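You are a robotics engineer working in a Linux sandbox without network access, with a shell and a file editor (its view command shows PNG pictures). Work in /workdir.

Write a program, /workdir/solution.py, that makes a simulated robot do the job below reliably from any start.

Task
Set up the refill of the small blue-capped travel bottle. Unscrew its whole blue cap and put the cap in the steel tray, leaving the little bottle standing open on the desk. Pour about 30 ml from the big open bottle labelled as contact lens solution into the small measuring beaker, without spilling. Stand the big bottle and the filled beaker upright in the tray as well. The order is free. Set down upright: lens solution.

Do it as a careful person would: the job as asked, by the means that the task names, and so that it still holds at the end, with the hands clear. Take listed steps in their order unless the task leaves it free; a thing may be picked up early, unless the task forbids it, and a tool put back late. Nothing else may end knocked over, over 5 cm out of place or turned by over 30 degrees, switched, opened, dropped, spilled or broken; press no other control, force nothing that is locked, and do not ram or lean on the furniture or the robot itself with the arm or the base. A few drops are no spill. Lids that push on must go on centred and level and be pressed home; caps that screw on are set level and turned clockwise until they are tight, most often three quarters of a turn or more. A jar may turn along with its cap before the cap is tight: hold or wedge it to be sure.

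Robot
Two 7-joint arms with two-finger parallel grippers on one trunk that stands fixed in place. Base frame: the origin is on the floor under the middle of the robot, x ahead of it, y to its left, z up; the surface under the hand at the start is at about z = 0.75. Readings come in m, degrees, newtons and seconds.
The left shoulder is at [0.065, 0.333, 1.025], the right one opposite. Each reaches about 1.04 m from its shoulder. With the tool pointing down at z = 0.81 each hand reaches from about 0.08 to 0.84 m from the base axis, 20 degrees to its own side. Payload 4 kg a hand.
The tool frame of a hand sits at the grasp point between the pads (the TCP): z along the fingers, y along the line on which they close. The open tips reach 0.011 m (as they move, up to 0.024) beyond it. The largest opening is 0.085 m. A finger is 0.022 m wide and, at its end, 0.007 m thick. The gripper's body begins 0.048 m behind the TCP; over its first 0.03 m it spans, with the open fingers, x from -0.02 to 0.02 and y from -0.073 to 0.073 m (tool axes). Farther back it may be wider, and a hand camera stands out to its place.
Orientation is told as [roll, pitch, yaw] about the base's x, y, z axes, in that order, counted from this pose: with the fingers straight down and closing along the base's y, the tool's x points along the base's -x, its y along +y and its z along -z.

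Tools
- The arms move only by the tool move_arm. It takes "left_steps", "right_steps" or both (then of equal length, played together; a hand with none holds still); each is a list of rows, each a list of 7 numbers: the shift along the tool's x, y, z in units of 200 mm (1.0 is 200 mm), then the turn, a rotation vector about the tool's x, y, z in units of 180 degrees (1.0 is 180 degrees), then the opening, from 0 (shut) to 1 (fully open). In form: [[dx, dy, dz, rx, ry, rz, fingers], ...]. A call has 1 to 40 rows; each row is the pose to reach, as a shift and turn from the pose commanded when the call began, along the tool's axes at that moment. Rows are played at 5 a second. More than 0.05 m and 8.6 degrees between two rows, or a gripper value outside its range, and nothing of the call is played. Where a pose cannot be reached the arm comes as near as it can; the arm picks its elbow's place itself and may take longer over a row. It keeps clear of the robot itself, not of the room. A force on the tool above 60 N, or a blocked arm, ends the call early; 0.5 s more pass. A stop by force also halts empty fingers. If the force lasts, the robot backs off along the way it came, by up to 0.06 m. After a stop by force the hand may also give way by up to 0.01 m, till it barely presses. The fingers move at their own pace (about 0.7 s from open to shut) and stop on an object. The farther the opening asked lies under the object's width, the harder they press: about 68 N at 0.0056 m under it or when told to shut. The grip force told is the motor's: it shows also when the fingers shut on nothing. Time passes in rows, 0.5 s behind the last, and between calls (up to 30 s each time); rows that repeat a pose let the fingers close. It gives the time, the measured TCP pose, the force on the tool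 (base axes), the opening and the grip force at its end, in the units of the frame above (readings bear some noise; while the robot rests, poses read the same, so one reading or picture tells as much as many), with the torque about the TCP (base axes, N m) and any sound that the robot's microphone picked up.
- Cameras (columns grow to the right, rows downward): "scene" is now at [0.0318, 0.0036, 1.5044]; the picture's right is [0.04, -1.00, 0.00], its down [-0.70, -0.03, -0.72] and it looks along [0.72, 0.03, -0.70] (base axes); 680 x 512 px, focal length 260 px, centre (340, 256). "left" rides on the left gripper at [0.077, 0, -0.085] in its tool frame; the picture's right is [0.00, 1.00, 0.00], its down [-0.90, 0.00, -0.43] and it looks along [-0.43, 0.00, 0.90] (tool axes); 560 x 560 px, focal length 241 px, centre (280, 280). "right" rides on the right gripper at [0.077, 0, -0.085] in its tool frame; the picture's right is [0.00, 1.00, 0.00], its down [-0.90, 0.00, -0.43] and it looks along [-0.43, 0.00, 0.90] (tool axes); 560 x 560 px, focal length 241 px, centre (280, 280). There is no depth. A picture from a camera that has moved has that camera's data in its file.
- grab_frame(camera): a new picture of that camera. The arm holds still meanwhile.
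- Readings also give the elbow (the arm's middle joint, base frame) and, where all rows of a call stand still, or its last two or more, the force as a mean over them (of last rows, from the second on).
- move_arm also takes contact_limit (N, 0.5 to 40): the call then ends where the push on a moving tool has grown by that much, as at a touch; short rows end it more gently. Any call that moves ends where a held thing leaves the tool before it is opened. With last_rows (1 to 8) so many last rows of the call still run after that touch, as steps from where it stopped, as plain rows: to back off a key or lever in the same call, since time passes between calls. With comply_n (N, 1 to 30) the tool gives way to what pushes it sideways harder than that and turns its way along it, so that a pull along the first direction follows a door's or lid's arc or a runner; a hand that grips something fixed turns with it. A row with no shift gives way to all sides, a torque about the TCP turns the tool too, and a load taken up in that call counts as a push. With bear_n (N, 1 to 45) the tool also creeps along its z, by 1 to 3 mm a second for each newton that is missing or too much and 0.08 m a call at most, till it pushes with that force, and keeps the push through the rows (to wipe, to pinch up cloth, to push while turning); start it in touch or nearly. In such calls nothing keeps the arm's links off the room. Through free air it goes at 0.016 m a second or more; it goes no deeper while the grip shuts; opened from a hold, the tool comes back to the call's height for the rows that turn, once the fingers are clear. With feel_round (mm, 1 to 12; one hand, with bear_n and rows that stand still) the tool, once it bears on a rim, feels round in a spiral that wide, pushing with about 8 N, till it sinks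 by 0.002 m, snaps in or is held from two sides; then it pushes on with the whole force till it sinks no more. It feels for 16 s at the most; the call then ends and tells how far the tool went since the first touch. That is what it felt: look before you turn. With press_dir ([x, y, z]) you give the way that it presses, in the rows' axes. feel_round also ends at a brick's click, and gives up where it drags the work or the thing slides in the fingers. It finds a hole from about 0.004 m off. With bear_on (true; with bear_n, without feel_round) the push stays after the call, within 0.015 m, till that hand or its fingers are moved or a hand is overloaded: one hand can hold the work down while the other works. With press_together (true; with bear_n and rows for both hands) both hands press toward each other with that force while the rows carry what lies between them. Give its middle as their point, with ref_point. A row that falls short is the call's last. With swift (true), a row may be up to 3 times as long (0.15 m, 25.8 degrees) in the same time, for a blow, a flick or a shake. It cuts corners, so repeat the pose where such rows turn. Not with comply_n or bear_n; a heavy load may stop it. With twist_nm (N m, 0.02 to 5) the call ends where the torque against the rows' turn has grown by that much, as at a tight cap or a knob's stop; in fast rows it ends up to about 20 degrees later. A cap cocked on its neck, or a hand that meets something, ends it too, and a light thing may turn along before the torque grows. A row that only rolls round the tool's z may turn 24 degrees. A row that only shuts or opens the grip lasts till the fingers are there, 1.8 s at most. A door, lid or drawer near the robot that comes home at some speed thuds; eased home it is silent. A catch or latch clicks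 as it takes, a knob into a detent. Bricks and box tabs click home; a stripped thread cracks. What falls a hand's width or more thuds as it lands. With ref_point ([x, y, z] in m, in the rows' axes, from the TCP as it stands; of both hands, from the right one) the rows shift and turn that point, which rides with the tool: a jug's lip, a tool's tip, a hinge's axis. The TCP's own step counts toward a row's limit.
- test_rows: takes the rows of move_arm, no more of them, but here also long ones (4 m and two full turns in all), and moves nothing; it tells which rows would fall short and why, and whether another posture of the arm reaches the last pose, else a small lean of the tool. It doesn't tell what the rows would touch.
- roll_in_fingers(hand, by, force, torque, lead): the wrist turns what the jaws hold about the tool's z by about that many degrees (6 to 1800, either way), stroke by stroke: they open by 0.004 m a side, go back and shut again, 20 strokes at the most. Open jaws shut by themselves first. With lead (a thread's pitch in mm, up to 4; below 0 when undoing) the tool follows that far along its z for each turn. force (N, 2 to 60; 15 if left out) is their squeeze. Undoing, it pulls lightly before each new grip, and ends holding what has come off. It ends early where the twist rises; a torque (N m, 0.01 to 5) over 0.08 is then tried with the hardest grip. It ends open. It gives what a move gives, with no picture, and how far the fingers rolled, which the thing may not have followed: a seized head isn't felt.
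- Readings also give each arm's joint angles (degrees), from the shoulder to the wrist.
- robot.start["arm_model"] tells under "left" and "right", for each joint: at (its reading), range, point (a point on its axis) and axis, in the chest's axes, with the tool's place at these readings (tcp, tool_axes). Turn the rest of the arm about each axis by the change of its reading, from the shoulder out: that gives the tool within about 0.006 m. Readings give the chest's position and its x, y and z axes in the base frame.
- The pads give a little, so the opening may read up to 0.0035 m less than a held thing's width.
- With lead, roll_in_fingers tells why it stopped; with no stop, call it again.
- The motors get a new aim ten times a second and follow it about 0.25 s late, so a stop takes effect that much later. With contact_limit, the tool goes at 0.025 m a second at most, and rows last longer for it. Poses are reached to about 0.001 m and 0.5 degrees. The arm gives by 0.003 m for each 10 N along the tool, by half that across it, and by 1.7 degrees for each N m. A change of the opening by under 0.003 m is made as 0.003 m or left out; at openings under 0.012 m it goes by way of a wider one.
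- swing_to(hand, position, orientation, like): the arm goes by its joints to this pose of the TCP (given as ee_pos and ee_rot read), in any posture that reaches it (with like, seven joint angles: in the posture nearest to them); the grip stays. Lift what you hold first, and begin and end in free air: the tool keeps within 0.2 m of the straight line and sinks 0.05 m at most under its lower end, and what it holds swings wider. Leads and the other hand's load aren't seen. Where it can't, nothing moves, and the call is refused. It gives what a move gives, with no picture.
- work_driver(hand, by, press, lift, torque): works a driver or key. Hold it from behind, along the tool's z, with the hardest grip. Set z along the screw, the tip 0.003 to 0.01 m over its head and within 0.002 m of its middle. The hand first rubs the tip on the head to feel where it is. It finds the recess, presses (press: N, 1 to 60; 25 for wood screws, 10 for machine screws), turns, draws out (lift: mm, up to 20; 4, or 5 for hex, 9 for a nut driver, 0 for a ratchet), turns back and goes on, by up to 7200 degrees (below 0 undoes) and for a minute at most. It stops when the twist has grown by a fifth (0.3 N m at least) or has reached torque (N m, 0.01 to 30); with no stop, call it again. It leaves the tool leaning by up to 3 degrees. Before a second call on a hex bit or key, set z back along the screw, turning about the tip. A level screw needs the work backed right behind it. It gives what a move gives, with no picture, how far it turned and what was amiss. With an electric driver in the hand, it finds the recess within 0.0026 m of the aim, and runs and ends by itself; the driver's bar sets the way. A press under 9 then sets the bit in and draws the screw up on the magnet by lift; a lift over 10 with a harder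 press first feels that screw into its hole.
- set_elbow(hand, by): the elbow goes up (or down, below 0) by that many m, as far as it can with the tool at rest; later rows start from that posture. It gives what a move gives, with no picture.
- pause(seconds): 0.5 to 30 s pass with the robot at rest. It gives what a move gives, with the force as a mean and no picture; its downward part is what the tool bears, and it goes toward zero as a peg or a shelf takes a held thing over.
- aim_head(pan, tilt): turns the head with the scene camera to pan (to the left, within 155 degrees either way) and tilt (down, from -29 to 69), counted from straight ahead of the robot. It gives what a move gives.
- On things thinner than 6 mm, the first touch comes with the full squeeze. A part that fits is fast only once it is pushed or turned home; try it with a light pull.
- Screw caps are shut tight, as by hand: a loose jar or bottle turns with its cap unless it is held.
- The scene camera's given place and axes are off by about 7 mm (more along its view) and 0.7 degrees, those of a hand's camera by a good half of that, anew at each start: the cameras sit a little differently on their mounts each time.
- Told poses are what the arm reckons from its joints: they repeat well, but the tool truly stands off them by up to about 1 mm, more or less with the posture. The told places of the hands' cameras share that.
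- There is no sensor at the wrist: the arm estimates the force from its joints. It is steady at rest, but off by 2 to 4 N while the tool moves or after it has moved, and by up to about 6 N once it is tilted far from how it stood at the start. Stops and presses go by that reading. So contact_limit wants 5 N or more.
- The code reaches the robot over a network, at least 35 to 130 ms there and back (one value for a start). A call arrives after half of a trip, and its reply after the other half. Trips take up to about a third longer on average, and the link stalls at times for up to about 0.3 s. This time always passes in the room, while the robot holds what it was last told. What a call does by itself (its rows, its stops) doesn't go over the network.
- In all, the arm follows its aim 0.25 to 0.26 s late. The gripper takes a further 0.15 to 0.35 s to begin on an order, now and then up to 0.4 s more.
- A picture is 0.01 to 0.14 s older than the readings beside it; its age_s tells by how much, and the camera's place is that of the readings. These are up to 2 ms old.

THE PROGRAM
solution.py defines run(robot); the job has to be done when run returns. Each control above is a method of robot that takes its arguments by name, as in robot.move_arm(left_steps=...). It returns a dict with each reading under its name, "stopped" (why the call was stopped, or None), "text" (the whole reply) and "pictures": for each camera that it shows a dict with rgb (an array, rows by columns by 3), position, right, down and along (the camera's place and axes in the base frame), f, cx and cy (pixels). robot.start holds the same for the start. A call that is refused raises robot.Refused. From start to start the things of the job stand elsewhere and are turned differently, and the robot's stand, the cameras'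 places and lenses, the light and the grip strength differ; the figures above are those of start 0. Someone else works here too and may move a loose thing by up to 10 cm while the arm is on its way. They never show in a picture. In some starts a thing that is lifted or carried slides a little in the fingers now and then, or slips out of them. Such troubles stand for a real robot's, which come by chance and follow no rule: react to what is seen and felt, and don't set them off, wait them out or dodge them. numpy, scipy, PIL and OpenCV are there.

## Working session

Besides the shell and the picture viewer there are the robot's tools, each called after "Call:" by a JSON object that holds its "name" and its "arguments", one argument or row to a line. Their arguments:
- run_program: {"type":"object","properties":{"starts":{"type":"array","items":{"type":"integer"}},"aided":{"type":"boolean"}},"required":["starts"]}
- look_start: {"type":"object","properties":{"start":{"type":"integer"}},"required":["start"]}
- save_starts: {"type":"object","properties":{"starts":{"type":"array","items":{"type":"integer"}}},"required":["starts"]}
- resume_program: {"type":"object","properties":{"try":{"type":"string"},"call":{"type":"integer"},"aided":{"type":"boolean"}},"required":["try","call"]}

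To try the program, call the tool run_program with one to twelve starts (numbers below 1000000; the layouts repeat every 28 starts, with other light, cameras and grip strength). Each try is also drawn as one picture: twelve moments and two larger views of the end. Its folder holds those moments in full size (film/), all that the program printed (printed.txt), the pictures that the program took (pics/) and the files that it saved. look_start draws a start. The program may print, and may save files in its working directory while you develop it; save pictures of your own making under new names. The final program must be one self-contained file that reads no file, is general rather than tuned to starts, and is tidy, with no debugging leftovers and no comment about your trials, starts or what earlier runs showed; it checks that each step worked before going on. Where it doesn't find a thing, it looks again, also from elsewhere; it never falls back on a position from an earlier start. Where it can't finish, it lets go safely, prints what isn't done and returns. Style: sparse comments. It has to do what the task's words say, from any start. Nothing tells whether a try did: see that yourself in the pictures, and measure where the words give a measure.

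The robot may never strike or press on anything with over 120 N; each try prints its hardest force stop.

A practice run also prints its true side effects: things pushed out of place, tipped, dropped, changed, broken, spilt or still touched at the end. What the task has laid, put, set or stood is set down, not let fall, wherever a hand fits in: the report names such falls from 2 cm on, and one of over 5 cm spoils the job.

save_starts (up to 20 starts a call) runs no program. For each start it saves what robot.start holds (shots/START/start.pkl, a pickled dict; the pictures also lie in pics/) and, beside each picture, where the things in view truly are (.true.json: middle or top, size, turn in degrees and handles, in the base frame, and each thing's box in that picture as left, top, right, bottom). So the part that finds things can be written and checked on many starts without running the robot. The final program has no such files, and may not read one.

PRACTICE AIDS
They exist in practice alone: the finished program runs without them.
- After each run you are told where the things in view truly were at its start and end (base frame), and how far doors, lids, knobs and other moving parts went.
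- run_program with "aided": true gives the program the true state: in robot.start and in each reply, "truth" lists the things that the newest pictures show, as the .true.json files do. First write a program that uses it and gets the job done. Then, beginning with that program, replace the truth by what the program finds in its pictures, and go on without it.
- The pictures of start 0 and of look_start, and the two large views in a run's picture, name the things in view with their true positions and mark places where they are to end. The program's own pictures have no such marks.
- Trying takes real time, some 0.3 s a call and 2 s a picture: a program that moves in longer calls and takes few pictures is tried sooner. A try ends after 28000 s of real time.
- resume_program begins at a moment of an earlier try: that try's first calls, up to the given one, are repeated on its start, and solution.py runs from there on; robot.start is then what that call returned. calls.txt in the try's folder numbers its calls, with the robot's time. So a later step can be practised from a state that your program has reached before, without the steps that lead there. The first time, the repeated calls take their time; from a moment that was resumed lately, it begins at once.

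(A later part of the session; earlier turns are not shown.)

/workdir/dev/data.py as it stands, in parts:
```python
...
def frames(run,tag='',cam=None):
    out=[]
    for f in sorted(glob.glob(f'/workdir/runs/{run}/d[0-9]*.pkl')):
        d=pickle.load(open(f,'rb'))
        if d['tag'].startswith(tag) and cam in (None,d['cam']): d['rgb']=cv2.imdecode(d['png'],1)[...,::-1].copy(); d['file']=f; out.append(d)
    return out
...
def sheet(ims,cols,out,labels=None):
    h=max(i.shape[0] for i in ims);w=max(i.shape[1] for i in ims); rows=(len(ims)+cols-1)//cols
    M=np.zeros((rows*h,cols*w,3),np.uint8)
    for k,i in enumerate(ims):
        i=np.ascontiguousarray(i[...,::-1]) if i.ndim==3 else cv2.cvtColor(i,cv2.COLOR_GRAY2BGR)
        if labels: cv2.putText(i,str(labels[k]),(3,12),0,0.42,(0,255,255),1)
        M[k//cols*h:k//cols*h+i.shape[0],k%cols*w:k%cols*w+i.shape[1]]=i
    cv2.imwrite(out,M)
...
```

```bash
cd /workdir; cat src/c_plan.py
```

```text
# How each thing is gripped: height of the grip, how far short of its axis, opening on the way in, width.
GRIPS = {
    "neck": (0.206, 0.0, 0.06, 0.027),
    "body": (0.145, 0.008, FULL_GAP, 0.043),
    "beaker": (0.049, 0.002, 0.076, 0.049),
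    "travel": (0.036, 0.008, 0.06, 0.028),
    "cap": (0.026, 0.0, 0.05, 0.025),
}
CAP_GRIP, STROKE, PITCH = 0.087, 60, 0.003
MOUTH, MOUTH_RADIUS = 0.212, 0.011


def grip_pose(grip, foot, az, dip):
    height, short = GRIPS[grip][:2]
    return foot + UP * height - heading(az) * short, aim(az, dip)


def carried(pose, foot, goal, spin):
    """The tool pose after the thing that it holds has gone from foot to goal and turned by spin."""
    return goal + spin @ (pose[0] - foot), spin @ pose[1]


def unscrewing_poses(foot, axes):
    top = foot - axes[:, 2] * CAP_GRIP
    first, last = axes @ turn(UP, STROKE / 2), axes @ turn(UP, -STROKE / 2)
    return [raised(backed((top, first), 0.1)), backed((top, first), 0.1), (top, first), (top, last), backed((top, last), 0.06)]


class Planner:
    def __init__(self, robot):
        self.robot, self.readings = robot, dict(robot.start)
        self.left, self.right = (Hand(robot, self.readings, name) for name in ("left", "right"))
        self.scene = Scene(robot, self.readings)
        self.things = self.scene.things

    def other(self, hand):
        return self.right if hand is self.left else self.left

    def room(self, hand, without=(), other=None):
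        cylinders = [c for kind, thing in self.things.items() if kind not in without for c in thing.cylinders()]
        return Room(self.scene.limits, cylinders + self.scene.clutter, self.other(hand).balls() if other is None else other)

    def tray_spot(self, ahead, left):
        middle, yaw = self.scene.tray
        return vec(*middle, TRAY_FLOOR) + heading(yaw - 90) * ahead + heading(yaw) * left

    def in_tray(self, kind, margin=0.0):
        middle, yaw = self.scene.tray
        return kind in self.things and all(
            abs((vec(x, y) - middle) @ heading(yaw + angle)[:2]) + radius + margin < half
            for x, y, radius, _ in self.things[kind].cylinders() for angle, half in ((0, 0.125), (90, 0.075)))

    def approach(self, grip, kind, az, dip):
        grasp = grip_pose(grip, self.things[kind].foot, az, dip)
        return [raised(backed(grasp, 0.12)), backed(grasp, 0.12), backed(grasp, 0.06), grasp]

    def approach_legs(self, hand, grip, kind):
        opening = GRIPS[grip][2]
        return [(self.room(hand), opening, False)] * 2 + [(self.room(hand, [kind]), opening, False)] * 2

    def transfer(self, hand, grip, kind, options):
        """The best way to put a thing elsewhere, of options (az, dip, goal, turn, cost)."""
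        thing, routes = self.things[kind], []
        for az, dip, goal, spin, cost in options:
            inward = self.approach(grip, kind, az, dip)
            grasp = inward[-1]
            down = carried(grasp, thing.foot, goal, turn(UP, spin))
            load = in_tool(thing.balls(), grasp)
            for lift in (0.042, 0.08, 0.11):
                poses = inward + [backed(grasp, up=lift), backed(down, up=lift - goal[2] + thing.foot[2]), down,
                                  backed(down, 0.07), raised(backed(down, 0.07))]
                routes.append(Route(poses, cost + (lift - 0.042) * 30, load, grip=grip, kind=kind, az=az, dip=dip,
                                    goal=goal, spin=spin))
        opening, width = GRIPS[grip][2:]
        room = self.room(hand, [kind])
        legs = self.approach_legs(hand, grip, kind) + [(room, width, True)] * 3 + [(room, opening, False)] * 2
        return hand.choose(routes, legs, self.room(hand))

    def bottle_is_staged(self):
        return self.in_tray("bottle") and abs(wrap(self.things["bottle"].yaw - 90, 180)) < 20

    def plan_bottle(self):
        """By the neck into the tray, with its narrow side to the left hand if that can be done in one go."""
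        bottle, plans = self.things["bottle"], []
        for hand in (self.right, self.left):
            radial, options = bearing(bottle.foot - hand.chain.shoulder), []
            for az in radial + np.arange(-60, 61, 15):
                for dip in (15, 28, 42, 58, 75, 90):
                    cost = abs(az - radial) / 80 + (90 - dip) / 120
                    goal = self.tray_spot(0.025, -0.062)
                    for off, half in itertools.product((0, -12, 12), (-180, 0, 180)):
                        spin = wrap(self.scene.tray[1] + off - bottle.yaw, 180) + half
                        if abs(spin) < 150:
                            options.append((az, dip, goal, spin, cost + abs(off) / 20 + abs(spin) / 150))
                    if not self.in_tray("bottle"):
                        for left, spin in itertools.product((-0.062, 0.0, 0.062), range(-90, 91, 30)):
                            options.append((az, dip, self.tray_spot(0, left), spin, cost + 3.5 + left * 8 + abs(spin) / 150))
            plans.append(self.transfer(hand, "neck", "bottle", options))
        return min(filter(None, plans), key=lambda route: route.cost, default=None)

    def plan_beaker(self):
        beaker, plans = self.things["beaker"], []
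        for hand in (self.left, self.right):
            radial = bearing(beaker.foot - hand.chain.shoulder)
            options = [(az, dip, self.tray_spot(-0.02, 0.075), spin, abs(az - radial) / 80 + abs(dip - 55) / 60 + abs(spin) / 150)
                       for az in radial + np.arange(-60, 61, 12) for dip in (22, 32, 43, 55, 70, 85)
                       for spin in range(-90, 91, 30)]
            plans.append(self.transfer(hand, "beaker", "beaker", options))
        return min(filter(None, plans), key=lambda route: route.cost, default=None)

    def plan_cap(self):
        """The left hand brings the travel bottle to where the right hand can turn its cap."""
        travel = self.things["travel"]
        stations = []
        for ahead, left, up, az, lean in itertools.product((0.0, 0.08, 0.16), (-0.04, 0.04, 0.1, 0.18),
                                                           (0.008, 0.042, 0.09), (-80, -55, -30), (0, 20, 35)):
            if up < 0.02 and (ahead or lean or left > 0.05):
                continue
            foot, spin = self.tray_spot(ahead, left) + UP * up, turn(heading(az + 90), lean)
            stations.append(Route(unscrewing_poses(foot, spin @ aim(az, 90)), ahead * 5 + up * 15 + lean / 20, foot=foot, az=az, lean=lean, spin=spin))
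        room = self.room(self.right, ["travel"], other=[])
        stations = self.right.rank(stations, [(room, 0.045, False)] * 5)
        best = {}
        for station in stations:
            best.setdefault((tuple(station.foot), station.az, station.lean), station)
        radial, routes = bearing(travel.foot - self.left.chain.shoulder), []
        for az, dip in itertools.product(radial + np.arange(-48, 49, 12), (19, 24)):
            inward = self.approach("travel", "travel", az, dip)
            grasp = inward[-1]
            for station, lift in itertools.product(best.values(), (0.042, 0.08)):
                level = carried(grasp, travel.foot, station.foot, turn(UP, station.az - az))
                there = carried(grasp, travel.foot, station.foot, station.spin @ turn(UP, station.az - az))
                poses = inward + [backed(grasp, up=lift), raised(level, grasp[0][2] + lift), there]
                routes.append(Route(poses, station.cost + abs(az - radial) / 80 + abs(dip - 21) / 8 + (lift - 0.042) * 30,
                                    in_tool(travel.balls(), grasp), grip="travel", kind="travel", az=az, dip=dip,
                                    station=station))
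        legs = self.approach_legs(self.left, "travel", "travel") + [(self.room(self.left, ["travel"]), 0.028, True)] * 3
        return self.left.choose(routes, legs, self.room(self.left)) if routes else None

    def pouring_pose(self, grasp, toward, spin, tilt):
        """The tool pose that holds the bottle, turned by spin and tilted, with its lip just over the beaker."""
        bottle, beaker = self.things["bottle"], self.things["beaker"]
        axes = turn(heading(toward + 90), tilt) @ turn(UP, spin)
        lip = axes @ UP * MOUTH + turn(heading(toward + 90), tilt) @ heading(toward) * MOUTH_RADIUS
        lowest = 0.045 * np.sin(np.radians(tilt)) - DESK
        height = max(beaker.foot[2] + 0.062 + 0.016, lip[2] + lowest + 2 * DESK + 0.04)
        foot = vec(*beaker.foot[:2], height) - heading(toward) * 0.008 - lip
        return carried(grasp, bottle.foot, foot, axes)

    def plan_pour(self):
        if not (self.bottle_is_staged() and self.in_tray("beaker")):
            return None
        bottle, beaker, routes = self.things["bottle"], self.things["beaker"], []
        for az in (wrap(bottle.yaw + 90, 180) - 90, wrap(bottle.yaw + 90, 180) + 90):
            for dip in (6, 14, 22):
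                inward = self.approach("body", "bottle", az, dip)
                grasp = inward[-1]
                for toward, sideways in itertools.product(range(-180, 180, 12), (-70, -58, -45, 45, 58, 70)):
                    spin = wrap(toward + sideways - az)
                    if abs(spin) > 60:
                        continue
                    beside = beaker.foot - heading(toward) * 0.13
                    upright = carried(grasp, bottle.foot, beside, turn(UP, spin))
                    for lift in (0.04, 0.085):
                        poses = inward + [backed(grasp, up=lift), backed(upright, up=lift)]
                        poses += [self.pouring_pose(grasp, toward, spin, tilt) for tilt in (45, 65, 80, 92, 112)]
                        routes.append(Route(poses, abs(abs(sideways) - 58) / 20 + abs(spin) / 90 + abs(dip - 12) / 12 + (lift - 0.04) * 30,
                                            in_tool(bottle.balls(), grasp), grip="body", kind="bottle", az=az, dip=dip,
                                            toward=toward, spin=spin, sideways=sideways))
        legs = self.approach_legs(self.left, "body", "bottle") + [(self.room(self.left, ["bottle"]), 0.043, True)] * 4
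        legs += [(self.room(self.left, ["bottle", "beaker"]), 0.043, True)] * 3
        return self.left.choose(routes, legs, self.room(self.left))

    def cap_spots(self):
        """Places in the tray that leave room for the big bottle and the beaker, each with a cost."""
        return [(self.tray_spot(ahead, left), cost) for ahead, left, cost in (
            (-0.043, -0.05, 0.0), (-0.043, -0.09, 0.1), (-0.043, -0.01, 0.3), (0.043, 0.05, 0.2), (0.043, 0.09, 0.2),
            (0.0, 0.015, 1.0), (0.04, -0.09, 4.0), (-0.04, 0.09, 4.0))]

    def plan_loose_cap(self):
        if "cap" not in self.things:
            return None
        plans = []
        for hand in (self.left, self.right):
            options = [(az, dip, goal, spin, cost + (90 - dip) / 20 + abs(spin) / 150)
                       for az in range(-90, 91, 30) for dip in (55, 70, 90) for goal, cost in self.cap_spots()
                       for spin in (-60, 0, 60)]
            plans.append(self.transfer(hand, "cap", "cap", options))
        return min(filter(None, plans), key=lambda route: route.cost, default=None)

    def plan_cap_down(self):
        """From where the right hand holds the cap to a free spot of the tray."""
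        now, routes = self.right.pose, []
        leans = [(0, 0), (12, 90), (12, 135), (22, 90), (22, 135)]
        for (goal, cost), az, (lean, about), lift in itertools.product(self.cap_spots(), range(-180, 180, 20), leans,
                                                                       (0.0, 0.1, 0.17)):
            down = goal + UP * 0.022, turn(heading(about), -lean) @ aim(az, 90)
            height = now[0][2] + lift
            poses = [now, raised(now, height), raised(down, height), down, raised(down)]
            routes.append(Route(poses, cost + lean / 8 + lift * 10, self.right.held, goal=goal))
        room = self.room(self.right, ["cap"])
        return self.right.choose(routes, [(room, 0.025, True)] * 4 + [(room, 0.04, False)])
```

```bash
cd /workdir; cat src/d_job.py
```

```text
class Job(Planner):
    def __init__(self, robot):
        super().__init__(robot)
        self.cap_is_off, self.poured = False, 0.0

    def rest(self, *hands):
        for hand in hands or (self.right, self.left):
            hand.reach(REST, self.room(hand))
            if hand.opening < FULL_GAP - 0.002:
                hand.fingers(FULL_GAP)

    def withdraw(self, hand, back=0.07):
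        hand.move([backed(hand.pose, back)], stride=0.02)
        hand.move([raised(hand.pose)])

    def take(self, route):
        """Goes in with two close looks on the way, and grips; returns the pose of the grip."""
        hand, kind = route.hand, route.kind
        opening, width = GRIPS[route.grip][2:]
        planned = self.things[kind].foot
        hand.fingers(opening)
        hand.swing(route.joints[0])
        grasp = route.poses[3]
        for back in (0.12, 0.06):
            hand.go([backed(grasp, back)])
            if not self.scene.look(kind, hand.name) or np.linalg.norm(self.things[kind].foot - planned) > 0.015:
                self.withdraw(hand, 0.12 - back)
                raise Trouble(f"the {kind} is not where it was")
            grasp = grip_pose(route.grip, self.things[kind].foot, route.az, route.dip)
        hand.go([backed(grasp, 0.05), grasp], stride=0.005, contact_limit=8)
        hand.fingers(0.0 if route.grip != "beaker" else width - 0.007)
        note("grip", route.grip, hand.gap, self.readings[hand.name + "_finger_force"], self.readings[hand.name + "_wrist_force"])
        if abs(hand.gap - width) > 0.005:
            raise Trouble(f"the {kind} is not between the fingers")
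        hand.held, hand.release, hand.trail = in_tool(self.things[kind].balls(), grasp), opening, [grasp]
        self.scene.held(kind, hand, "gripped")
        return grasp

    def set_down(self, hand, pose):
        for _ in range(3):
            stopped = hand.move([backed(pose, up=0.008)], stride=0.005, contact_limit=8) or \
                hand.move([backed(pose, up=-0.008)], stride=0.002, contact_limit=8)
            note("down", stopped and stopped[:60], (hand.pose[0] - pose[0]).round(4), self.readings[hand.name + "_wrist_force"], hand.gap)
            if hand.pose[0][2] < pose[0][2] + 0.018:
                break
        hand.fingers(hand.release)
        hand.held = None

    def put_back(self, hand):
        grasp, *way = hand.trail
        if way:
            hand.go(way[::-1], stride=0.015, twist=4)
        self.scene.held(self.kind, hand, "back")
        self.set_down(hand, grasp)
        hand.go([backed(grasp, 0.06)], stride=0.015)
        self.scene.look(self.kind, hand.name)
        hand.go([backed(grasp, 0.12), raised(backed(grasp, 0.12))])

    def put(self, route):
        hand, kind = route.hand, route.kind
        grasp = self.take(route)
        thing = self.things[kind]
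        hand.go([raised(grasp, route.poses[4][0][2])], stride=0.012)
        self.scene.held(kind, hand, "lifted")
        hand.go(route.poses[5:6], stride=0.02, twist=5)
        self.scene.held(kind, hand, "carried")
        self.set_down(hand, route.poses[6])
        self.things[kind] = Thing(kind, route.goal, thing.yaw + route.spin)
        hand.go(route.poses[7:8], stride=0.02)
        self.scene.look(kind, hand.name)
        hand.go(route.poses[8:])

    def cap_comes_away(self, pose):
        """Pulls lightly: a cap that is still on its thread draws the other hand along."""
        before, f0 = self.left.pose[0], np.array(self.readings["left_wrist_force"])
        r0 = self.right.pose[0]
        self.right.nudge(pose, backed(pose, 0.005), rows=2, hold=1)
        drawn = (before - self.left.pose[0]) @ pose[1][:, 2]
        note("  pull", "%.1f %.1f" % (drawn * 1000, (r0 - self.right.pose[0]) @ pose[1][:, 2] * 1000), (self.readings["left_wrist_force"] - f0).round(1), self.right.gap)
        if drawn > 0.0005:
            self.right.nudge(backed(pose, 0.005), pose)
        return drawn <= 0.0005

    def unscrew(self, foot, axes):
        right, balls = self.right, self.left.balls()
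        room = self.room(right, ["travel"], balls[np.linalg.norm(balls[:, :3] - self.left.pose[0], axis=1) > 0.14])
        route = right.choose([Route(unscrewing_poses(foot, axes))], [(room, 0.04, False)] * 5, self.room(right))
        if not route:
            raise Trouble("the right hand cannot get at the cap")
        note("unscrew", route.cost, route.clear)
        first, last = route.poses[2:4]
        right.fingers(0.045)
        right.swing(route.joints[0])
        right.go(route.poses[1:2])
        self.scene.grab("right", "over cap")
        right.go([first], stride=0.005, contact_limit=8)
        self.scene.held("travel", self.left, "round cap")
        for stroke in range(15):
            right.fingers(0.0)
            if abs(right.gap - 0.024) > 0.005:
                raise Trouble("the cap is not between the fingers")
            right.nudge(first, backed(last, PITCH * STROKE / 360), rows=8)
            note("stroke", self.readings["time_s"], right.gap, ((right.pose[0] - first[0]) * 1000).round(1), self.readings["right_wrist_force"], self.readings["right_moment"], self.left.pose[0].round(4))
            if stroke >= 5 and self.cap_comes_away(last):
                self.scene.held("travel", self.left, "loose")
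                if not right.move([backed(last, 0.06)], stride=0.003, contact_limit=7) and right.gap > 0.015:
                    right.held, right.release = np.array([[0.0, 0.0, 0.008, 0.015]]), 0.04
                    right.trail = [(vec(*right.pose[0][:2], DESK + 0.022), right.pose[1])]
                    self.cap_is_off = True
                    self.scene.held("travel", self.left, "off")
                    return
                note("not off", self.readings["stopped"], right.gap)
                self.scene.held("cap", self.left, "not off")
            right.fingers(0.035)
            right.go([backed(first, PITCH * min(stroke + 1, 9) * STROKE / 360)], twist=8)
        raise Trouble("the cap does not come off")

    def lay_cap(self):
        right = self.right
        down = self.plan_cap_down()
        if not down:
            raise Trouble("there is no room for the cap in the tray")
        note("cap down", down.cost, down.clear)
        right.go(down.poses[1:3] + [backed(down.poses[3], up=0.03)], stride=0.02)
        self.scene.held("cap", right, "carried")
        self.set_down(right, down.poses[3])
        self.things["cap"] = Thing("cap", down.goal)
        right.go([backed(down.poses[3], up=0.06)], stride=0.015)
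        self.scene.look("cap", "right")
        right.go(down.poses[4:])

    def uncap(self, route):
        left, station = self.left, route.station
        grasp = self.take(route)
        left.go([raised(grasp, route.poses[4][0][2])], stride=0.012)
        self.scene.held("travel", left, "lifted")
        left.go(route.poses[5:], stride=0.02, twist=5)
        self.scene.held("travel", left, "station")
        self.unscrew(station.foot, station.spin @ aim(station.az, 90))
        self.lay_cap()
        self.rest(self.right)
        self.put_back(left)

    def pour(self, route):
        left = self.left
        grasp = self.take(route)
        at = lambda tilt: self.pouring_pose(grasp, route.toward, route.spin, tilt)
        left.go([raised(grasp, route.poses[4][0][2])], stride=0.012)
        self.scene.held("bottle", left, "lifted")
        left.go([route.poses[5], at(45), at(65), at(78)], stride=0.015, twist=3)
        self.scene.held("bottle", left, "tilted")
        self.meter(at)
        self.put_back(left)

    def meter(self, at):
        self.scene.zero_gauge()
        tilt, ml, gain = 78.0, 0.0, 0.0
        while ml + gain / 2 < 29.5 and tilt < 112:
            step = 1.5 if tilt < 84 else 0.7 if ml < 1.5 else 0.25 if gain < 1.5 else 0.0 if gain < 4 else -0.3
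            self.left.nudge(at(tilt), at(tilt + step))
            tilt, before, ml = tilt + step, ml, self.scene.gauge("%.1f" % (tilt + step))
            gain = ml - before
            note("  pour", self.readings["time_s"], "%.1f %.1f" % (tilt, ml))
        self.left.nudge(at(tilt), at(tilt - 5))
        self.readings.update(self.robot.pause(seconds=1.5))
        self.poured = max(self.scene.gauge("end"), 1)
        self.left.go([at(78)], twist=3)
        self.scene.gauge("after")
        note("poured", self.poured)

    def steps_left(self):
        """(what, plan, do) for all that is not done yet, in the order preferred."""
        steps = []
        if not self.cap_is_off:
            steps.append(("unscrew the cap", self.plan_cap, self.uncap))
        elif not self.in_tray("cap"):
            steps.append(("put the cap in the tray", self.plan_loose_cap, self.put))
        if not (self.in_tray("bottle") if self.poured else self.bottle_is_staged()):
            steps.append(("stand the big bottle in the tray", self.plan_bottle, self.put))
        if not self.in_tray("beaker"):
            steps.append(("stand the beaker in the tray", self.plan_beaker, self.put))
        if not self.poured:
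            steps.append(("pour 30 ml", self.plan_pour, self.pour))
        return steps

    def next_step(self):
        """The first step that has plenty of room, else the one that has the most."""
        found = []
        for what, plan, do in self.steps_left():
            route = None if found and do == self.pour else plan()
            if route:
                found.append((route, do))
                note("  plan", what, route.hand.name, "c%.1f cl%.3f az%.0f dip%.0f" % (route.cost, route.clear, route.az, route.dip))
                if route.cost < 3.2:
                    break
        return min(found, key=lambda step: step[0].cost, default=(None, None))

    def let_go(self):
        """Sets down what is held, by the way it came, and takes both hands clear."""
        for hand in (self.right, self.left):
            if hand.held is not None and hand.gap > 0.012:
                grasp, *way = hand.trail
                hand.move(way[::-1] + [backed(grasp, up=0.03)], stride=0.015, twist=4)
                self.set_down(hand, grasp)
            hand.held = None
            if hand.pose[0][2] < TRAVEL_HEIGHT - 0.02:
                hand.fingers(max(hand.opening, 0.06))
                self.withdraw(hand)
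            self.rest(hand)

    def run(self):
        self.rest()
        self.scene.survey()
        for _ in range(7):
            route, do = self.next_step()
            if not route:
                break
            self.kind = route.kind
            note("DO", do.__name__, route.kind, self.readings["time_s"])
            try:
                do(route)
            except Trouble as trouble:
                print("Trouble:", trouble); note("Trouble:", trouble)
                self.scene.held(self.kind, route.hand, "trouble")
                self.let_go()
            self.rest()
            self.scene.survey()
        for what, _, _ in self.steps_left():
            print("Not done:", what)


def run(robot):
    Job(robot).run()
```

```bash
cd /workdir; cat dev/data.py dev/v2.py dev/s1.py dev/s2.py dev/g1.py dev/o1.py; ls runs/011_start3 | head -80; cat dev/mock.py
```

```text
import pickle,glob,cv2,numpy as np,sys,os
def load(f):
    d=pickle.load(open(f,'rb')); d['rgb']=cv2.imdecode(d['png'],1)[...,::-1].copy(); d['file']=f; return d
def frames(run,tag='',cam=None):
    out=[]
    for f in sorted(glob.glob(f'/workdir/runs/{run}/d[0-9]*.pkl')):
        d=pickle.load(open(f,'rb'))
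        if d['tag'].startswith(tag) and cam in (None,d['cam']): d['rgb']=cv2.imdecode(d['png'],1)[...,::-1].copy(); d['file']=f; out.append(d)
    return out
def proj(p,X):
    D=np.asarray(X)-p['position']; w=D@p['along']
    return np.stack([p['cx']+p['f']*(D@p['right'])/w, p['cy']+p['f']*(D@p['down'])/w],-1)
def sheet(ims,cols,out,labels=None):
    h=max(i.shape[0] for i in ims);w=max(i.shape[1] for i in ims); rows=(len(ims)+cols-1)//cols
    M=np.zeros((rows*h,cols*w,3),np.uint8)
    for k,i in enumerate(ims):
        i=np.ascontiguousarray(i[...,::-1]) if i.ndim==3 else cv2.cvtColor(i,cv2.COLOR_GRAY2BGR)
        if labels: cv2.putText(i,str(labels[k]),(3,12),0,0.42,(0,255,255),1)
        M[k//cols*h:k//cols*h+i.shape[0],k%cols*w:k%cols*w+i.shape[1]]=i
    cv2.imwrite(out,M)
def crop(d,X,half,size):
    "square crop round the point X, half in metres"
    u,v=proj(d,X); r=half*d['f']/((np.asarray(X)-d['position'])@d['along']); k=size/(2*r)
    M=np.array([[k,0,size/2-k*(u-.5)-.5],[0,k,size/2-k*(v-.5)-.5]])
    return cv2.warpAffine(d['rgb'],M,(size,size),flags=cv2.INTER_CUBIC)
if __name__=='__main__':
    fr=frames(sys.argv[1],sys.argv[2]); sc=float(sys.argv[4]) if len(sys.argv)>4 else 1
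    if len(sys.argv)>5: fr=eval('fr['+sys.argv[5]+']')
    sheet([cv2.resize(d['rgb'],None,fx=sc,fy=sc,interpolation=cv2.INTER_AREA) for d in fr],int(sys.argv[3]),'/workdir/v/a.png',[d['file'][-8:-4]+' '+d['tag'] for d in fr])
def runs(pat): return [os.path.basename(p) for p in sorted(glob.glob('/workdir/runs/'+pat))]
import sys,time; sys.path.insert(0,'/workdir/dev')
exec(open('/workdir/src/a_core.py').read()); exec(open('/workdir/src/b_see.py').read())
from data import *
cv2.setNumThreads(1)
np.set_printoptions(precision=2,suppress=True,linewidth=200)
def tool(d,h=None):
    s=d['state'];h=h or d['cam']; return np.array(s[h+'_ee_pos']),Rotation.from_euler('xyz',s[h+'_ee_rot'],degrees=True).as_matrix()@TOOL_DOWN
MOUNT=pickle.load(open('/workdir/dev/mount.pkl','rb'))
def mount(run,h):
    if (run,h) not in MOUNT:
        d=frames(run,'survey',h)[0]; p,R=tool(d); v=View(d,p+R@HAND_CAMERA); W=pad_wires(d['state'][h+'_finger_gap']/2)
        sc=lambda blur:(lambda t:Sight(v,p-t@R.T,R,blur).edge(W,COLOUR))
        t,_=climb(sc(1.5),[0,0,0],[.002]*3,8,1); MOUNT[run,h]=climb(sc(0.6),t,[.0006]*3,3,4)[0]+HAND_CAMERA
        pickle.dump(MOUNT,open('/workdir/dev/mount.pkl','wb'))
    return MOUNT[run,h]
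def view(d):
    balls=np.concatenate([placed(hand_balls(d['state'][h+'_finger_gap']),*[a[None] for a in tool(d,h)])[0] for h in('left','right')])
    if d['cam']=='scene': return View(d,np.array(d['position']),balls)
    p,R=tool(d); return View(d,p+R@mount(d['file'].split('/')[-2],d['cam']),balls)
NAME={'bottle':'lens solution bottle','beaker':'measuring beaker','travel':'blue-capped travel bottle','vial':'blue-capped travel bottle','cap':'bottle cap','tray':'steel tray'}
def true(d,k):
    t=d['truth'][NAME[k]]; return vec(*t['centre'][:2],t['foot_top_z'][0],t['yaw'])
exec(open('/workdir/dev/v2.py').read())
kind=sys.argv[1]; tag=sys.argv[3] if len(sys.argv)>3 else 'survey'
for r in runs(sys.argv[2]):
    fr=frames(r,tag)[:3]; V=[view(d) for d in fr]; T=true(fr[0],kind); tray=true(fr[0],'tray'); t0=time.time()
    G=desk_grid(.004,far=tray[0]+.5,right=-.55,left=.6)
    if kind=='tray':
        G=desk_grid(.005,far=.8,right=-.45,left=.45); hands=V[1:]
        want=cv2.erode(np.uint8(~wood_at(V,G)),np.ones((19,33),'u1'))>0
        P,S=search(V,tray_match,G,np.arange(60,121,6.),want,.02)
    else:
        if len(V)==3:
            p,_=climb(lambda P:scores(V[0],tray_match,P,1.0),tray,[.004,.004,0,0],10); V[0].position=V[0].position+(tray-p)[:3]
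        h={'bottle':.03,'beaker':.03,'travel':.077}[kind]
        want=cv2.dilate(np.uint8(~wood_at(V,G+UP*h)),np.ones((3,3),'u1'))>0
        P,S=search(V,MATCHES[kind],G,np.arange(0,180,20.) if kind=='bottle' else [0.],want)
    A=search.agreed.max(0); far=np.linalg.norm(G[...,:2]-T[:2],axis=2)>.035; k=np.unravel_index((A*far).argmax(),A.shape)
    print(r[4:],'true %.2f false %.2f'%((A*~far).max(),(A*far).max()),G[k][:2],S,*((P[:,:2]-T[:2])*1000).round().astype(int),wrap(P[:,3]-T[3],180).round() if kind in('bottle','tray') else '','%d %.1fs'%(want.sum(),time.time()-t0))
exec(open('/workdir/dev/v2.py').read())
rng=np.random.default_rng(0)
def refine(v,kind,start):
    m=MATCHES[kind]; yaw=4.0*(kind=='bottle')
    p,_=climb(lambda P:scores(v,m,P,1.6),start,(.002,.002,0,yaw),(8,8,0,3),1)
    return climb(lambda P:scores(v,m,P,0.8),p,(.001,.001,0,yaw/3),2,3)
for kind in sys.argv[1].split(','):
    R=[]
    for r in runs('01[01]_*'):
        for d in frames(r,'look '+kind):
            k=kind; T=true(d,kind)
            if kind=='travel' and true(d,'cap')[2]<.8: k='vial'
            if kind=='travel' and r.startswith('010') and k=='travel' and true(d,'cap')[2]>.8145: continue
            v=view(d); p,s=refine(v,k,T+np.r_[rng.normal(size=2)*.004,0,rng.normal()*4])
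            fs=[]
            for j in range(2):
                a=rng.uniform(0,360); fs.append(refine(v,k,T+np.append(heading(a)*rng.uniform(.04,.1),0))[1])
            e=(p-T)[:2]*1000; R.append((k,np.hypot(*e),s,max(fs),wrap(p[3]-T[3],180),d['file'][14:],np.linalg.norm(v.position-T[:3])))
    for k in set(x[0] for x in R):
        Q=[x for x in R if x[0]==k]; A=np.array([x[1:5] for x in Q])
        print(k,len(Q),'err',np.percentile(A[:,0],[50,90,100]),'score',np.percentile(A[:,1],[0,10,50]),'false',np.percentile(A[:,2],[50,90,100]),'yaw',np.abs(A[:,3]).max() if k=='bottle' else '')
        for x in sorted(Q,key=lambda x:x[2])[:3]+sorted(Q,key=lambda x:-x[1])[:2]: print('    %.1f %.2f %.2f'%x[1:4],x[5],'%.2f'%x[6])
exec(open('/workdir/dev/vis.py').read())
B=(0,.3,.7)
def fitrim(v,foot):
    P=np.append(foot,0)
    P,_=climb(lambda P:v.rmatch(place(ring(.0623,.0245),P),B,1.5).mean(-1),P,[.001,.001,.001,0],1,4)
    return climb(lambda P:v.rmatch(place(ring(.0623,.0245,n=96),P),B,1.0).mean(-1),P,[.0005,.0005,.0005,0],4)
def wall(v,c,hs,span=70,n=141):
    a=np.radians(bearing(c-v.position)+np.linspace(span,-span,n)); r=.0199+.065*hs
    X=np.stack([c[0]+r[:,None]*np.cos(a),c[1]+r[:,None]*np.sin(a),np.broadcast_to(c[2]+hs[:,None],(len(r),n))],-1)
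    return v.sample(v.rgb,v.project(X))
if __name__=='__main__':
  ims=[];lab=[]
  for r in ['011_start1','011_start5','011_start7','011_start4','011_start17']:
    for d in frames(r,'pour zero')+frames(r,'pour after'):
        v=View(cal(d)); foot,_=true(d,'beaker'); P,s=fitrim(v,foot); e=v.position-foot-UP*.03; print(r,(P[:3]-foot)*1000,s,np.linalg.norm(e),np.degrees(np.arcsin(e[2]/np.linalg.norm(e))))
        hs=np.arange(.066,-.008,-.0002); im=wall(v,P[:3],hs,90,330).astype('u1')
        for h in range(0,70,10): y=int((66-h)*5); cv2.line(im,(0,y),(12,y),(255,0,0),1)
        ims.append(im); lab.append(r+d['tag'])
  sheet(ims,5,'v/a.png',lab)
exec(open('/workdir/dev/vis.py').read())
xs=np.arange(1.2,0.25,-.003); ys=np.arange(.75,-.75,-.003)
G=np.stack([*np.meshgrid(xs,ys,indexing='ij'),np.full((len(xs),len(ys)),DESK+.003)],-1)
ims=[]
for r in sys.argv[1:]:
    M=[]
    for d in frames(r,'survey')[:3]:
        v=View(cal(d)); g=cv2.GaussianBlur(v.rgb,(0,0),.7)
        t=np.log((g[...,2]+4)/(g[...,0]+4)); m=v.sample(t,v.project(G)); M.append(m)
        ims.append(np.clip((m+1.6)*110,0,255).astype('u1'))
    ims.append(np.clip((np.min(M,0)+1.6)*110,0,255).astype('u1'))
sheet(ims,4,'v/a.png')
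calls.txt
d000.pkl
d001.pkl
d002.pkl
d003.pkl
d004.pkl
d005.pkl
d006.pkl
d007.pkl
d008.pkl
d009.pkl
d010.pkl
d011.pkl
d012.pkl
d013.pkl
d014.pkl
d015.pkl
d016.pkl
d017.pkl
d018.pkl
d019.pkl
d020.pkl
d021.pkl
d022.pkl
d023.pkl
d024.pkl
d025.pkl
d026.pkl
d027.pkl
d028.pkl
d029.pkl
d030.pkl
d031.pkl
d032.pkl
d033.pkl
d034.pkl
d035.pkl
d036.pkl
d037.pkl
d038.pkl
d039.pkl
d040.pkl
d041.pkl
d042.pkl
d043.pkl
d044.pkl
d045.pkl
d046.pkl
d047.pkl
d048.pkl
d049.pkl
d050.pkl
d051.pkl
d052.pkl
d053.pkl
d054.pkl
d055.pkl
d056.pkl
d057.pkl
d058.pkl
d059.pkl
d060.pkl
d061.pkl
film
film.png
log.txt
pics
printed.txt
solution.py
import pickle,time,sys
exec(open('/workdir/src/a_core.py').read()); exec(open('/workdir/dev/truths.py').read())
np.set_printoptions(precision=3,suppress=True,linewidth=200)
class Scene:
    def __init__(s,robot,readings):
        d=robot.layout; s.things={}
        for k,n in (('bottle','lens solution bottle'),('beaker','measuring beaker'),('travel','blue-capped travel bottle')):
            s.things[k]=Thing(k,[*d[n]['centre'][:2],DESK],d[n]['yaw'])
        s.tray=(np.array(d['steel tray']['centre'][:2]),90.0); s.limits=(-0.55,s.tray[0][0]+0.53); s.clutter=[]
exec(open('/workdir/src/c_plan.py').read())
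class Robot:
    class Refused(Exception): pass
    def __init__(r,s):
        r.start=pickle.load(open(f'/workdir/shots/{s}/start.pkl','rb')); r.layout=layout(s)
        r.C={h:Chain(r.start['arm_model'][h],np.array(r.start['chest position'])) for h in('left','right')}
        r.q={h:np.array(r.start[h+'_joint angles']) for h in r.C}; r.gap={h:0.085 for h in r.C}
    def rep(r):
        o={'stopped':None}
        for h in r.C:
            p,R,_,_=r.C[h].forward(r.q[h][None])
            with warnings.catch_warnings():
                warnings.simplefilter('ignore'); o[h+'_ee_rot']=Rotation.from_matrix(R[0]@TOOL_DOWN).as_euler('xyz',degrees=True)
            o[h+'_ee_pos']=p[0]; o[h+'_joint angles']=r.q[h]; o[h+'_finger_gap']=r.gap[h]
        return o
    def swing_to(r,hand,position,orientation,like): r.q[hand]=np.array(like); return r.rep()
    def move_arm(r,left_steps=None,right_steps=None,**kw):
        for h,rows in (('left',left_steps),('right',right_steps)):
            if rows is None: continue
            assert len(rows)<=40
            p,R,_,_=r.C[h].forward(r.q[h][None])
            for row in rows:
                row=np.array(row); Q,m=r.C[h].follow(r.q[h][None],p+R[0]@row[:3]*0.2,R@Rotation.from_rotvec(row[3:6]*np.pi).as_matrix(),4)
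                r.q[h]=np.clip(Q[0],r.C[h].low,r.C[h].high); r.gap[h]=row[6]*0.085
        return r.rep()
def desc(r):
    if r is None: return 'NONE'
    s='%s c%.1f cl%.3f az%.0f dip%.0f lift%.2f'%(r.hand.name[0],r.cost,r.clear,r.az,r.dip,r.poses[4][0][2]-r.poses[3][0][2])
    if hasattr(r,'station'): s+=' st%s az%d lean%d'%(r.station.foot,r.station.az,r.station.lean)
    elif hasattr(r,'toward'): s+=' toward%d side%d spin%.0f'%(r.toward,r.sideways,r.spin)
    else: s+=' spin%.0f goal%s'%(r.spin,r.goal[:2])
    return s
def do_bottle(j):
    r=j.plan_bottle(); print('  bottle',desc(r))
    if r: j.things['bottle']=Thing('bottle',r.goal,j.things['bottle'].yaw+r.spin)
def do_beaker(j):
    r=j.plan_beaker(); print('  beaker',desc(r)); j.things['beaker']=Thing('beaker',j.tray_spot(-0.02,0.075))
def do_cap(j,limit):
    r=j.plan_cap(); print('  cap   ',desc(r),r and r.station.foot-j.tray_spot(0,0))
    if not r or r.cost>limit: return False
    j.left.swing(r.joints[-1]); j.readings['left_finger_gap']=j.robot.gap['left']=0.028; j.left.held=r.load; balls=j.left.balls()
    rm=j.room(j.right,['travel'],balls[np.linalg.norm(balls[:, :3] - j.left.pose[0], axis=1) > 0.14])
    u=j.right.choose([Route(unscrewing_poses(r.station.foot,r.station.spin@aim(r.station.az,90)))],[(rm,0.04,False)]*5,j.room(j.right))
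    out='    unscrew '+str(u and '%.1f %.3f'%(u.cost,u.clear))
    if u:
        j.right.swing(u.joints[-1]); j.right.held=np.array([[0,0,0.008,0.015]])
        d=j.plan_cap_down(); out+=' direct '+str(d and '%.1f %.3f'%(d.cost,d.clear))
        if not d or d.cost>3.5:
            a=j.plan_aside(); out+=' aside '+str(a and '%.1f %.3f'%(a.cost,a.clear))
            if a: j.left.swing(a.joints[-1])
            d=j.plan_cap_down()
        out+=' capdown '+str(d and ('%.1f %.3f'%(d.cost,d.clear),d.goal-j.tray_spot(0,0),'%.2f'%d.poses[1][0][2]))
        if d: j.things['cap']=Thing('cap',d.goal); j.right.swing(d.joints[-1])
        j.right.held=None; j.right.reach(REST,j.room(j.right))
    print(out); j.left.held=None; j.left.swing(REST); return True
if __name__=='__main__':
  for s in map(int,sys.argv[1:]):
    j=Planner(Robot(s)); t0=time.time()
    room=lambda h: Room((-0.55,1.0),[(1.4,0,1.0,0.965)],j.other(h).balls())
    for h in (j.left,j.right): h.reach(REST,room(h))
    print(s)
    done=do_cap(j,3.0)
    do_bottle(j)
    if not j.bottle_is_staged(): do_bottle(j)
    done=done or do_cap(j,3.0)
    do_beaker(j)
    done=done or do_cap(j,99)
    r=j.plan_pour(); print('  pour  ',desc(r),'%.0fs'%(time.time()-t0),flush=True)
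```

View /workdir/start0/pics/000_scene.png

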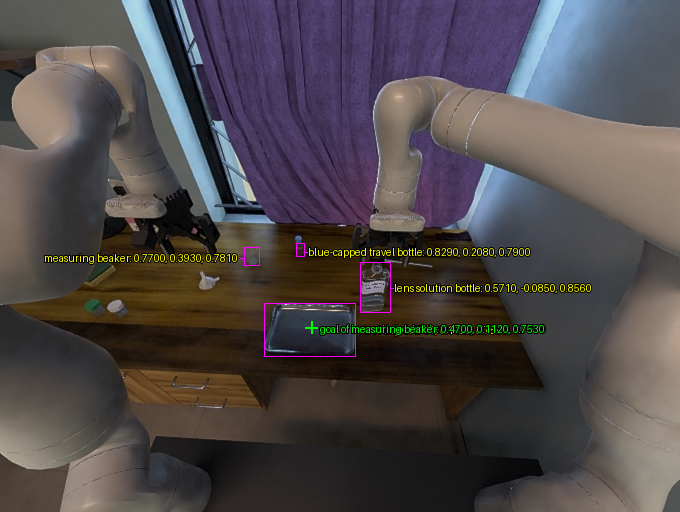

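```bash
cd /workdir; python3 - <<'E'
import sys; sys.path.insert(0,'dev')
from data import *
fr=frames('011_start3')
print([ (d['file'][-7:-4],d['cam'][0],d['tag']) for d in fr if not d['tag'].startswith('pour ')])
s=frames('011_start3','survey')
sheet([d['rgb'] for d in s[:3]+s[-3:]],3,'v/a.png')
E
cat runs/011_start3/log.txt | cut -c1-170 | grep -v "  pour"
```

```text
[('000', 's', 'survey'), ('001', 'l', 'survey'), ('002', 'r', 'survey'), ('003', 'l', 'look travel'), ('004', 'l', 'look travel'), ('005', 'l', 'held travel gripped'), ('006', 'l', 'held travel lifted'), ('007', 'l', 'held travel station'), ('008', 'r', 'over cap'), ('009', 'l', 'held travel round cap'), ('010', 'l', 'held travel loose'), ('011', 'l', 'held travel off'), ('012', 'r', 'held cap carried'), ('013', 'r', 'look cap'), ('014', 'l', 'held travel back'), ('015', 'l', 'look travel'), ('016', 's', 'survey'), ('017', 'l', 'survey'), ('018', 'r', 'survey'), ('019', 'r', 'look bottle'), ('020', 'r', 'look bottle'), ('021', 'r', 'held bottle gripped'), ('022', 'r', 'held bottle lifted'), ('023', 'r', 'held bottle carried'), ('024', 'r', 'look bottle'), ('025', 's', 'survey'), ('026', 'l', 'survey'), ('027', 'r', 'survey'), ('028', 'l', 'look beaker'), ('029', 'l', 'look beaker'), ('030', 'l', 'held beaker gripped'), ('031', 'l', 'held beaker lifted'), ('032', 'l', 'held beaker carried'), ('033', 'l', 'look beaker'), ('034', 's', 'survey'), ('035', 'l', 'survey'), ('036', 'r', 'survey'), ('037', 'l', 'look bottle'), ('038', 'l', 'look bottle'), ('039', 'l', 'held bottle gripped'), ('040', 'l', 'held bottle lifted'), ('041', 'l', 'held bottle tilted'), ('048', 'l', 'held bottle back'), ('049', 'l', 'look bottle'), ('050', 's', 'survey'), ('051', 'l', 'survey'), ('052', 'r', 'survey'), ('053', 'r', 'look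 bottle'), ('054', 'r', 'look bottle'), ('055', 'r', 'held bottle gripped'), ('056', 'r', 'held bottle lifted'), ('057', 'r', 'held bottle carried'), ('058', 'r', 'look bottle'), ('059', 's', 'survey'), ('060', 'l', 'survey'), ('061', 'r', 'survey')]
  plan unscrew the cap left c1.6 cl0.036 az-13 dip19
DO uncap travel 11.8
grip travel 0.0281 51.9 [-0.6, -0.2, 0.2]
  held travel gripped [ 6.8 -0.1  6.4] tilt 0 z 0.751 0.0281
  held travel lifted [ 6.4 -0.2  6.9] tilt 0 z 0.792 0.0281
  held travel station [6.6 0.5 6.1] tilt 1 z 0.761 0.0276
unscrew 0.6032367054360294 0.06861272303624376
  held travel round cap [6.7 0.4 6.1] tilt 1 z 0.76 0.0276
stroke 60.3 0.0232 [ 0.1 -0.   0.9] [-0.4, 1.9, 3.3] [-0.3, -0.15, 0.0] [0.5188 0.0201 0.7966]
stroke 67.6 0.0248 [ 0.2 -0.8  1.2] [-0.5, -0.3, 0.8] [0.06, 0.05, -0.1] [0.5188 0.0201 0.7969]
stroke 74.7 0.0228 [ 0.  -0.1  1.3] [-1.2, 1.1, -0.3] [-0.07, -0.07, 0.0] [0.5188 0.02   0.7971]
stroke 82.0 0.0232 [0.1 0.6 1.7] [0.1, 0.2, 1.2] [0.0, 0.05, -0.05] [0.5188 0.0202 0.7971]
stroke 89.2 0.0248 [ 0.3 -0.5  2.8] [4.7, 1.2, 0.1] [-0.34, 0.37, -0.02] [0.5181 0.0198 0.7974]
stroke 96.3 0.0228 [ 0.2 -0.5  4. ] [1.3, 1.0, 1.1] [-0.08, 0.0, -0.11] [0.5186 0.02   0.7969]
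  pull 2.6 2.5 [-1.  -0.9  3.7] 0.0228
stroke 105.8 0.0232 [0.3 0.1 3.7] [-0.2, -0.8, 2.7] [0.26, -0.07, 0.01] [0.5188 0.0204 0.797 ]
  pull 3.0 2.9 [0.  0.2 7.9] 0.0232
stroke 115.0 0.0248 [ 0.2 -0.7  4.1] [-1.6, 0.9, 2.1] [-0.07, -0.32, 0.06] [0.5186 0.0203 0.7966]
  pull 0.5 4.8 [0.1 0.2 0.7] 0.0248
stroke 124.3 0.0223 [-0.3 -0.1  3.9] [2.2, 0.9, 1.3] [-0.18, 0.33, -0.01] [0.5189 0.0204 0.797 ]
  pull 0.0 5.0 [0.  0.1 0. ] 0.0223
  held travel loose [6.2 0.2 5.8] tilt 0 z 0.761 0.0276
  held travel off [6.2 0.2 5.8] tilt 0 z 0.761 0.0276
cap down 0.7272504660552408 0.02300004567950964
  held cap carried [-0.7 -0.2 12.6] tilt 0 z 0.783 0.0223
down stopped in row 6 (right hand): the force on the tool changed [-0.     -0.0002  0.0029] [-0.2, 0.5, 1.8] 0.0223
  held travel back [6.6 0.5 3.8] tilt 1 z 0.792 0.0271
down None [ 0.0003 -0.0001 -0.0004] [-1.0, 1.7, 5.4] 0.0271
  moved travel [-0.002  0.     0.   ]
  plan stand the big bottle in the tray right c0.7 cl0.028 az10 dip90
DO put bottle 192.4
grip neck 0.0244 51.8 [0.7, 2.5, 4.0]
  held bottle gripped [ -0.8   0.4 102.4] tilt 0 z 0.75 0.0244
  held bottle lifted [ -0.2  -0.3 102.5] tilt 0 z 0.789 0.0244
  held bottle carried [ -0.8  -0.4 102.7] tilt 0 z 0.79 0.0244
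down stopped in row 7 (right hand): the force on the tool changed [ 0.0006 -0.0001  0.0035] [-1.9, 0.0, 0.4] 0.0244
  plan stand the beaker in the tray left c0.9 cl0.036 az-34 dip55
DO put beaker 243.9
grip beaker 0.0492 40.9 [0.4, -1.0, 1.8]
  held beaker gripped [-8.9  0.9 16. ] tilt 0 z 0.75 0.0492
  held beaker lifted [-8.7  0.7 16.1] tilt 1 z 0.79 0.0492
  held beaker carried [-8.9  0.3 16.3] tilt 1 z 0.792 0.0492
down stopped in row 7 (left hand): the force on the tool changed  [ 0.0003 -0.0006  0.0012] [-0.9, -0.7, 2.0] 0.0492
  plan pour 30 ml left c1.5 cl0.030 az-90 dip14
DO pour bottle 294.1
grip body 0.0428 50.5 [0.6, -0.2, 1.9]
  held bottle gripped [-34.5   0.4  17.4] tilt 0 z 0.754 0.0428
  held bottle lifted [-69.3   0.3  31.3] tilt 0 z 0.757 0.0428
  held bottle tilted [-66.8   0.5  37.5] tilt 75 z 0.776 0.0428
poured 1
  held bottle back [-66.7   1.3  37.4] tilt 6 z 0.755 0.0428
down stopped in row 3 (left hand): the force on the tool changed  [0.0007 0.0002 0.0393] [1.4, -1.2, 0.1] 0.0428
down stopped in row 3 (left hand): the force on the tool changed  [0.0007 0.001  0.0389] [0.9, 0.3, 0.0] 0.0428
down stopped in row 3 (left hand): the force on the tool changed  [0.0005 0.0004 0.0381] [1.3, 0.2, 0.4] 0.0428
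  moved bottle [-0.001 -0.012  0.   ]
  plan stand the big bottle in the tray right c2.1 cl0.022 az33 dip90
DO put bottle 368.2
grip neck 0.0244 51.8 [1.0, 1.9, 6.3]
  held bottle gripped [ -1.   -0.5 102.5] tilt 0 z 0.754 0.0244
  held bottle lifted [ -1.2  -0.2 102. ] tilt 0 z 0.83 0.0244
  held bottle carried [ -1.   -0.8 102.4] tilt 1 z 0.83 0.0244
down stopped in row 7 (right hand): the force on the tool changed [0.0005 0.0006 0.0039] [0.0, 2.6, 1.9] 0.0244
```

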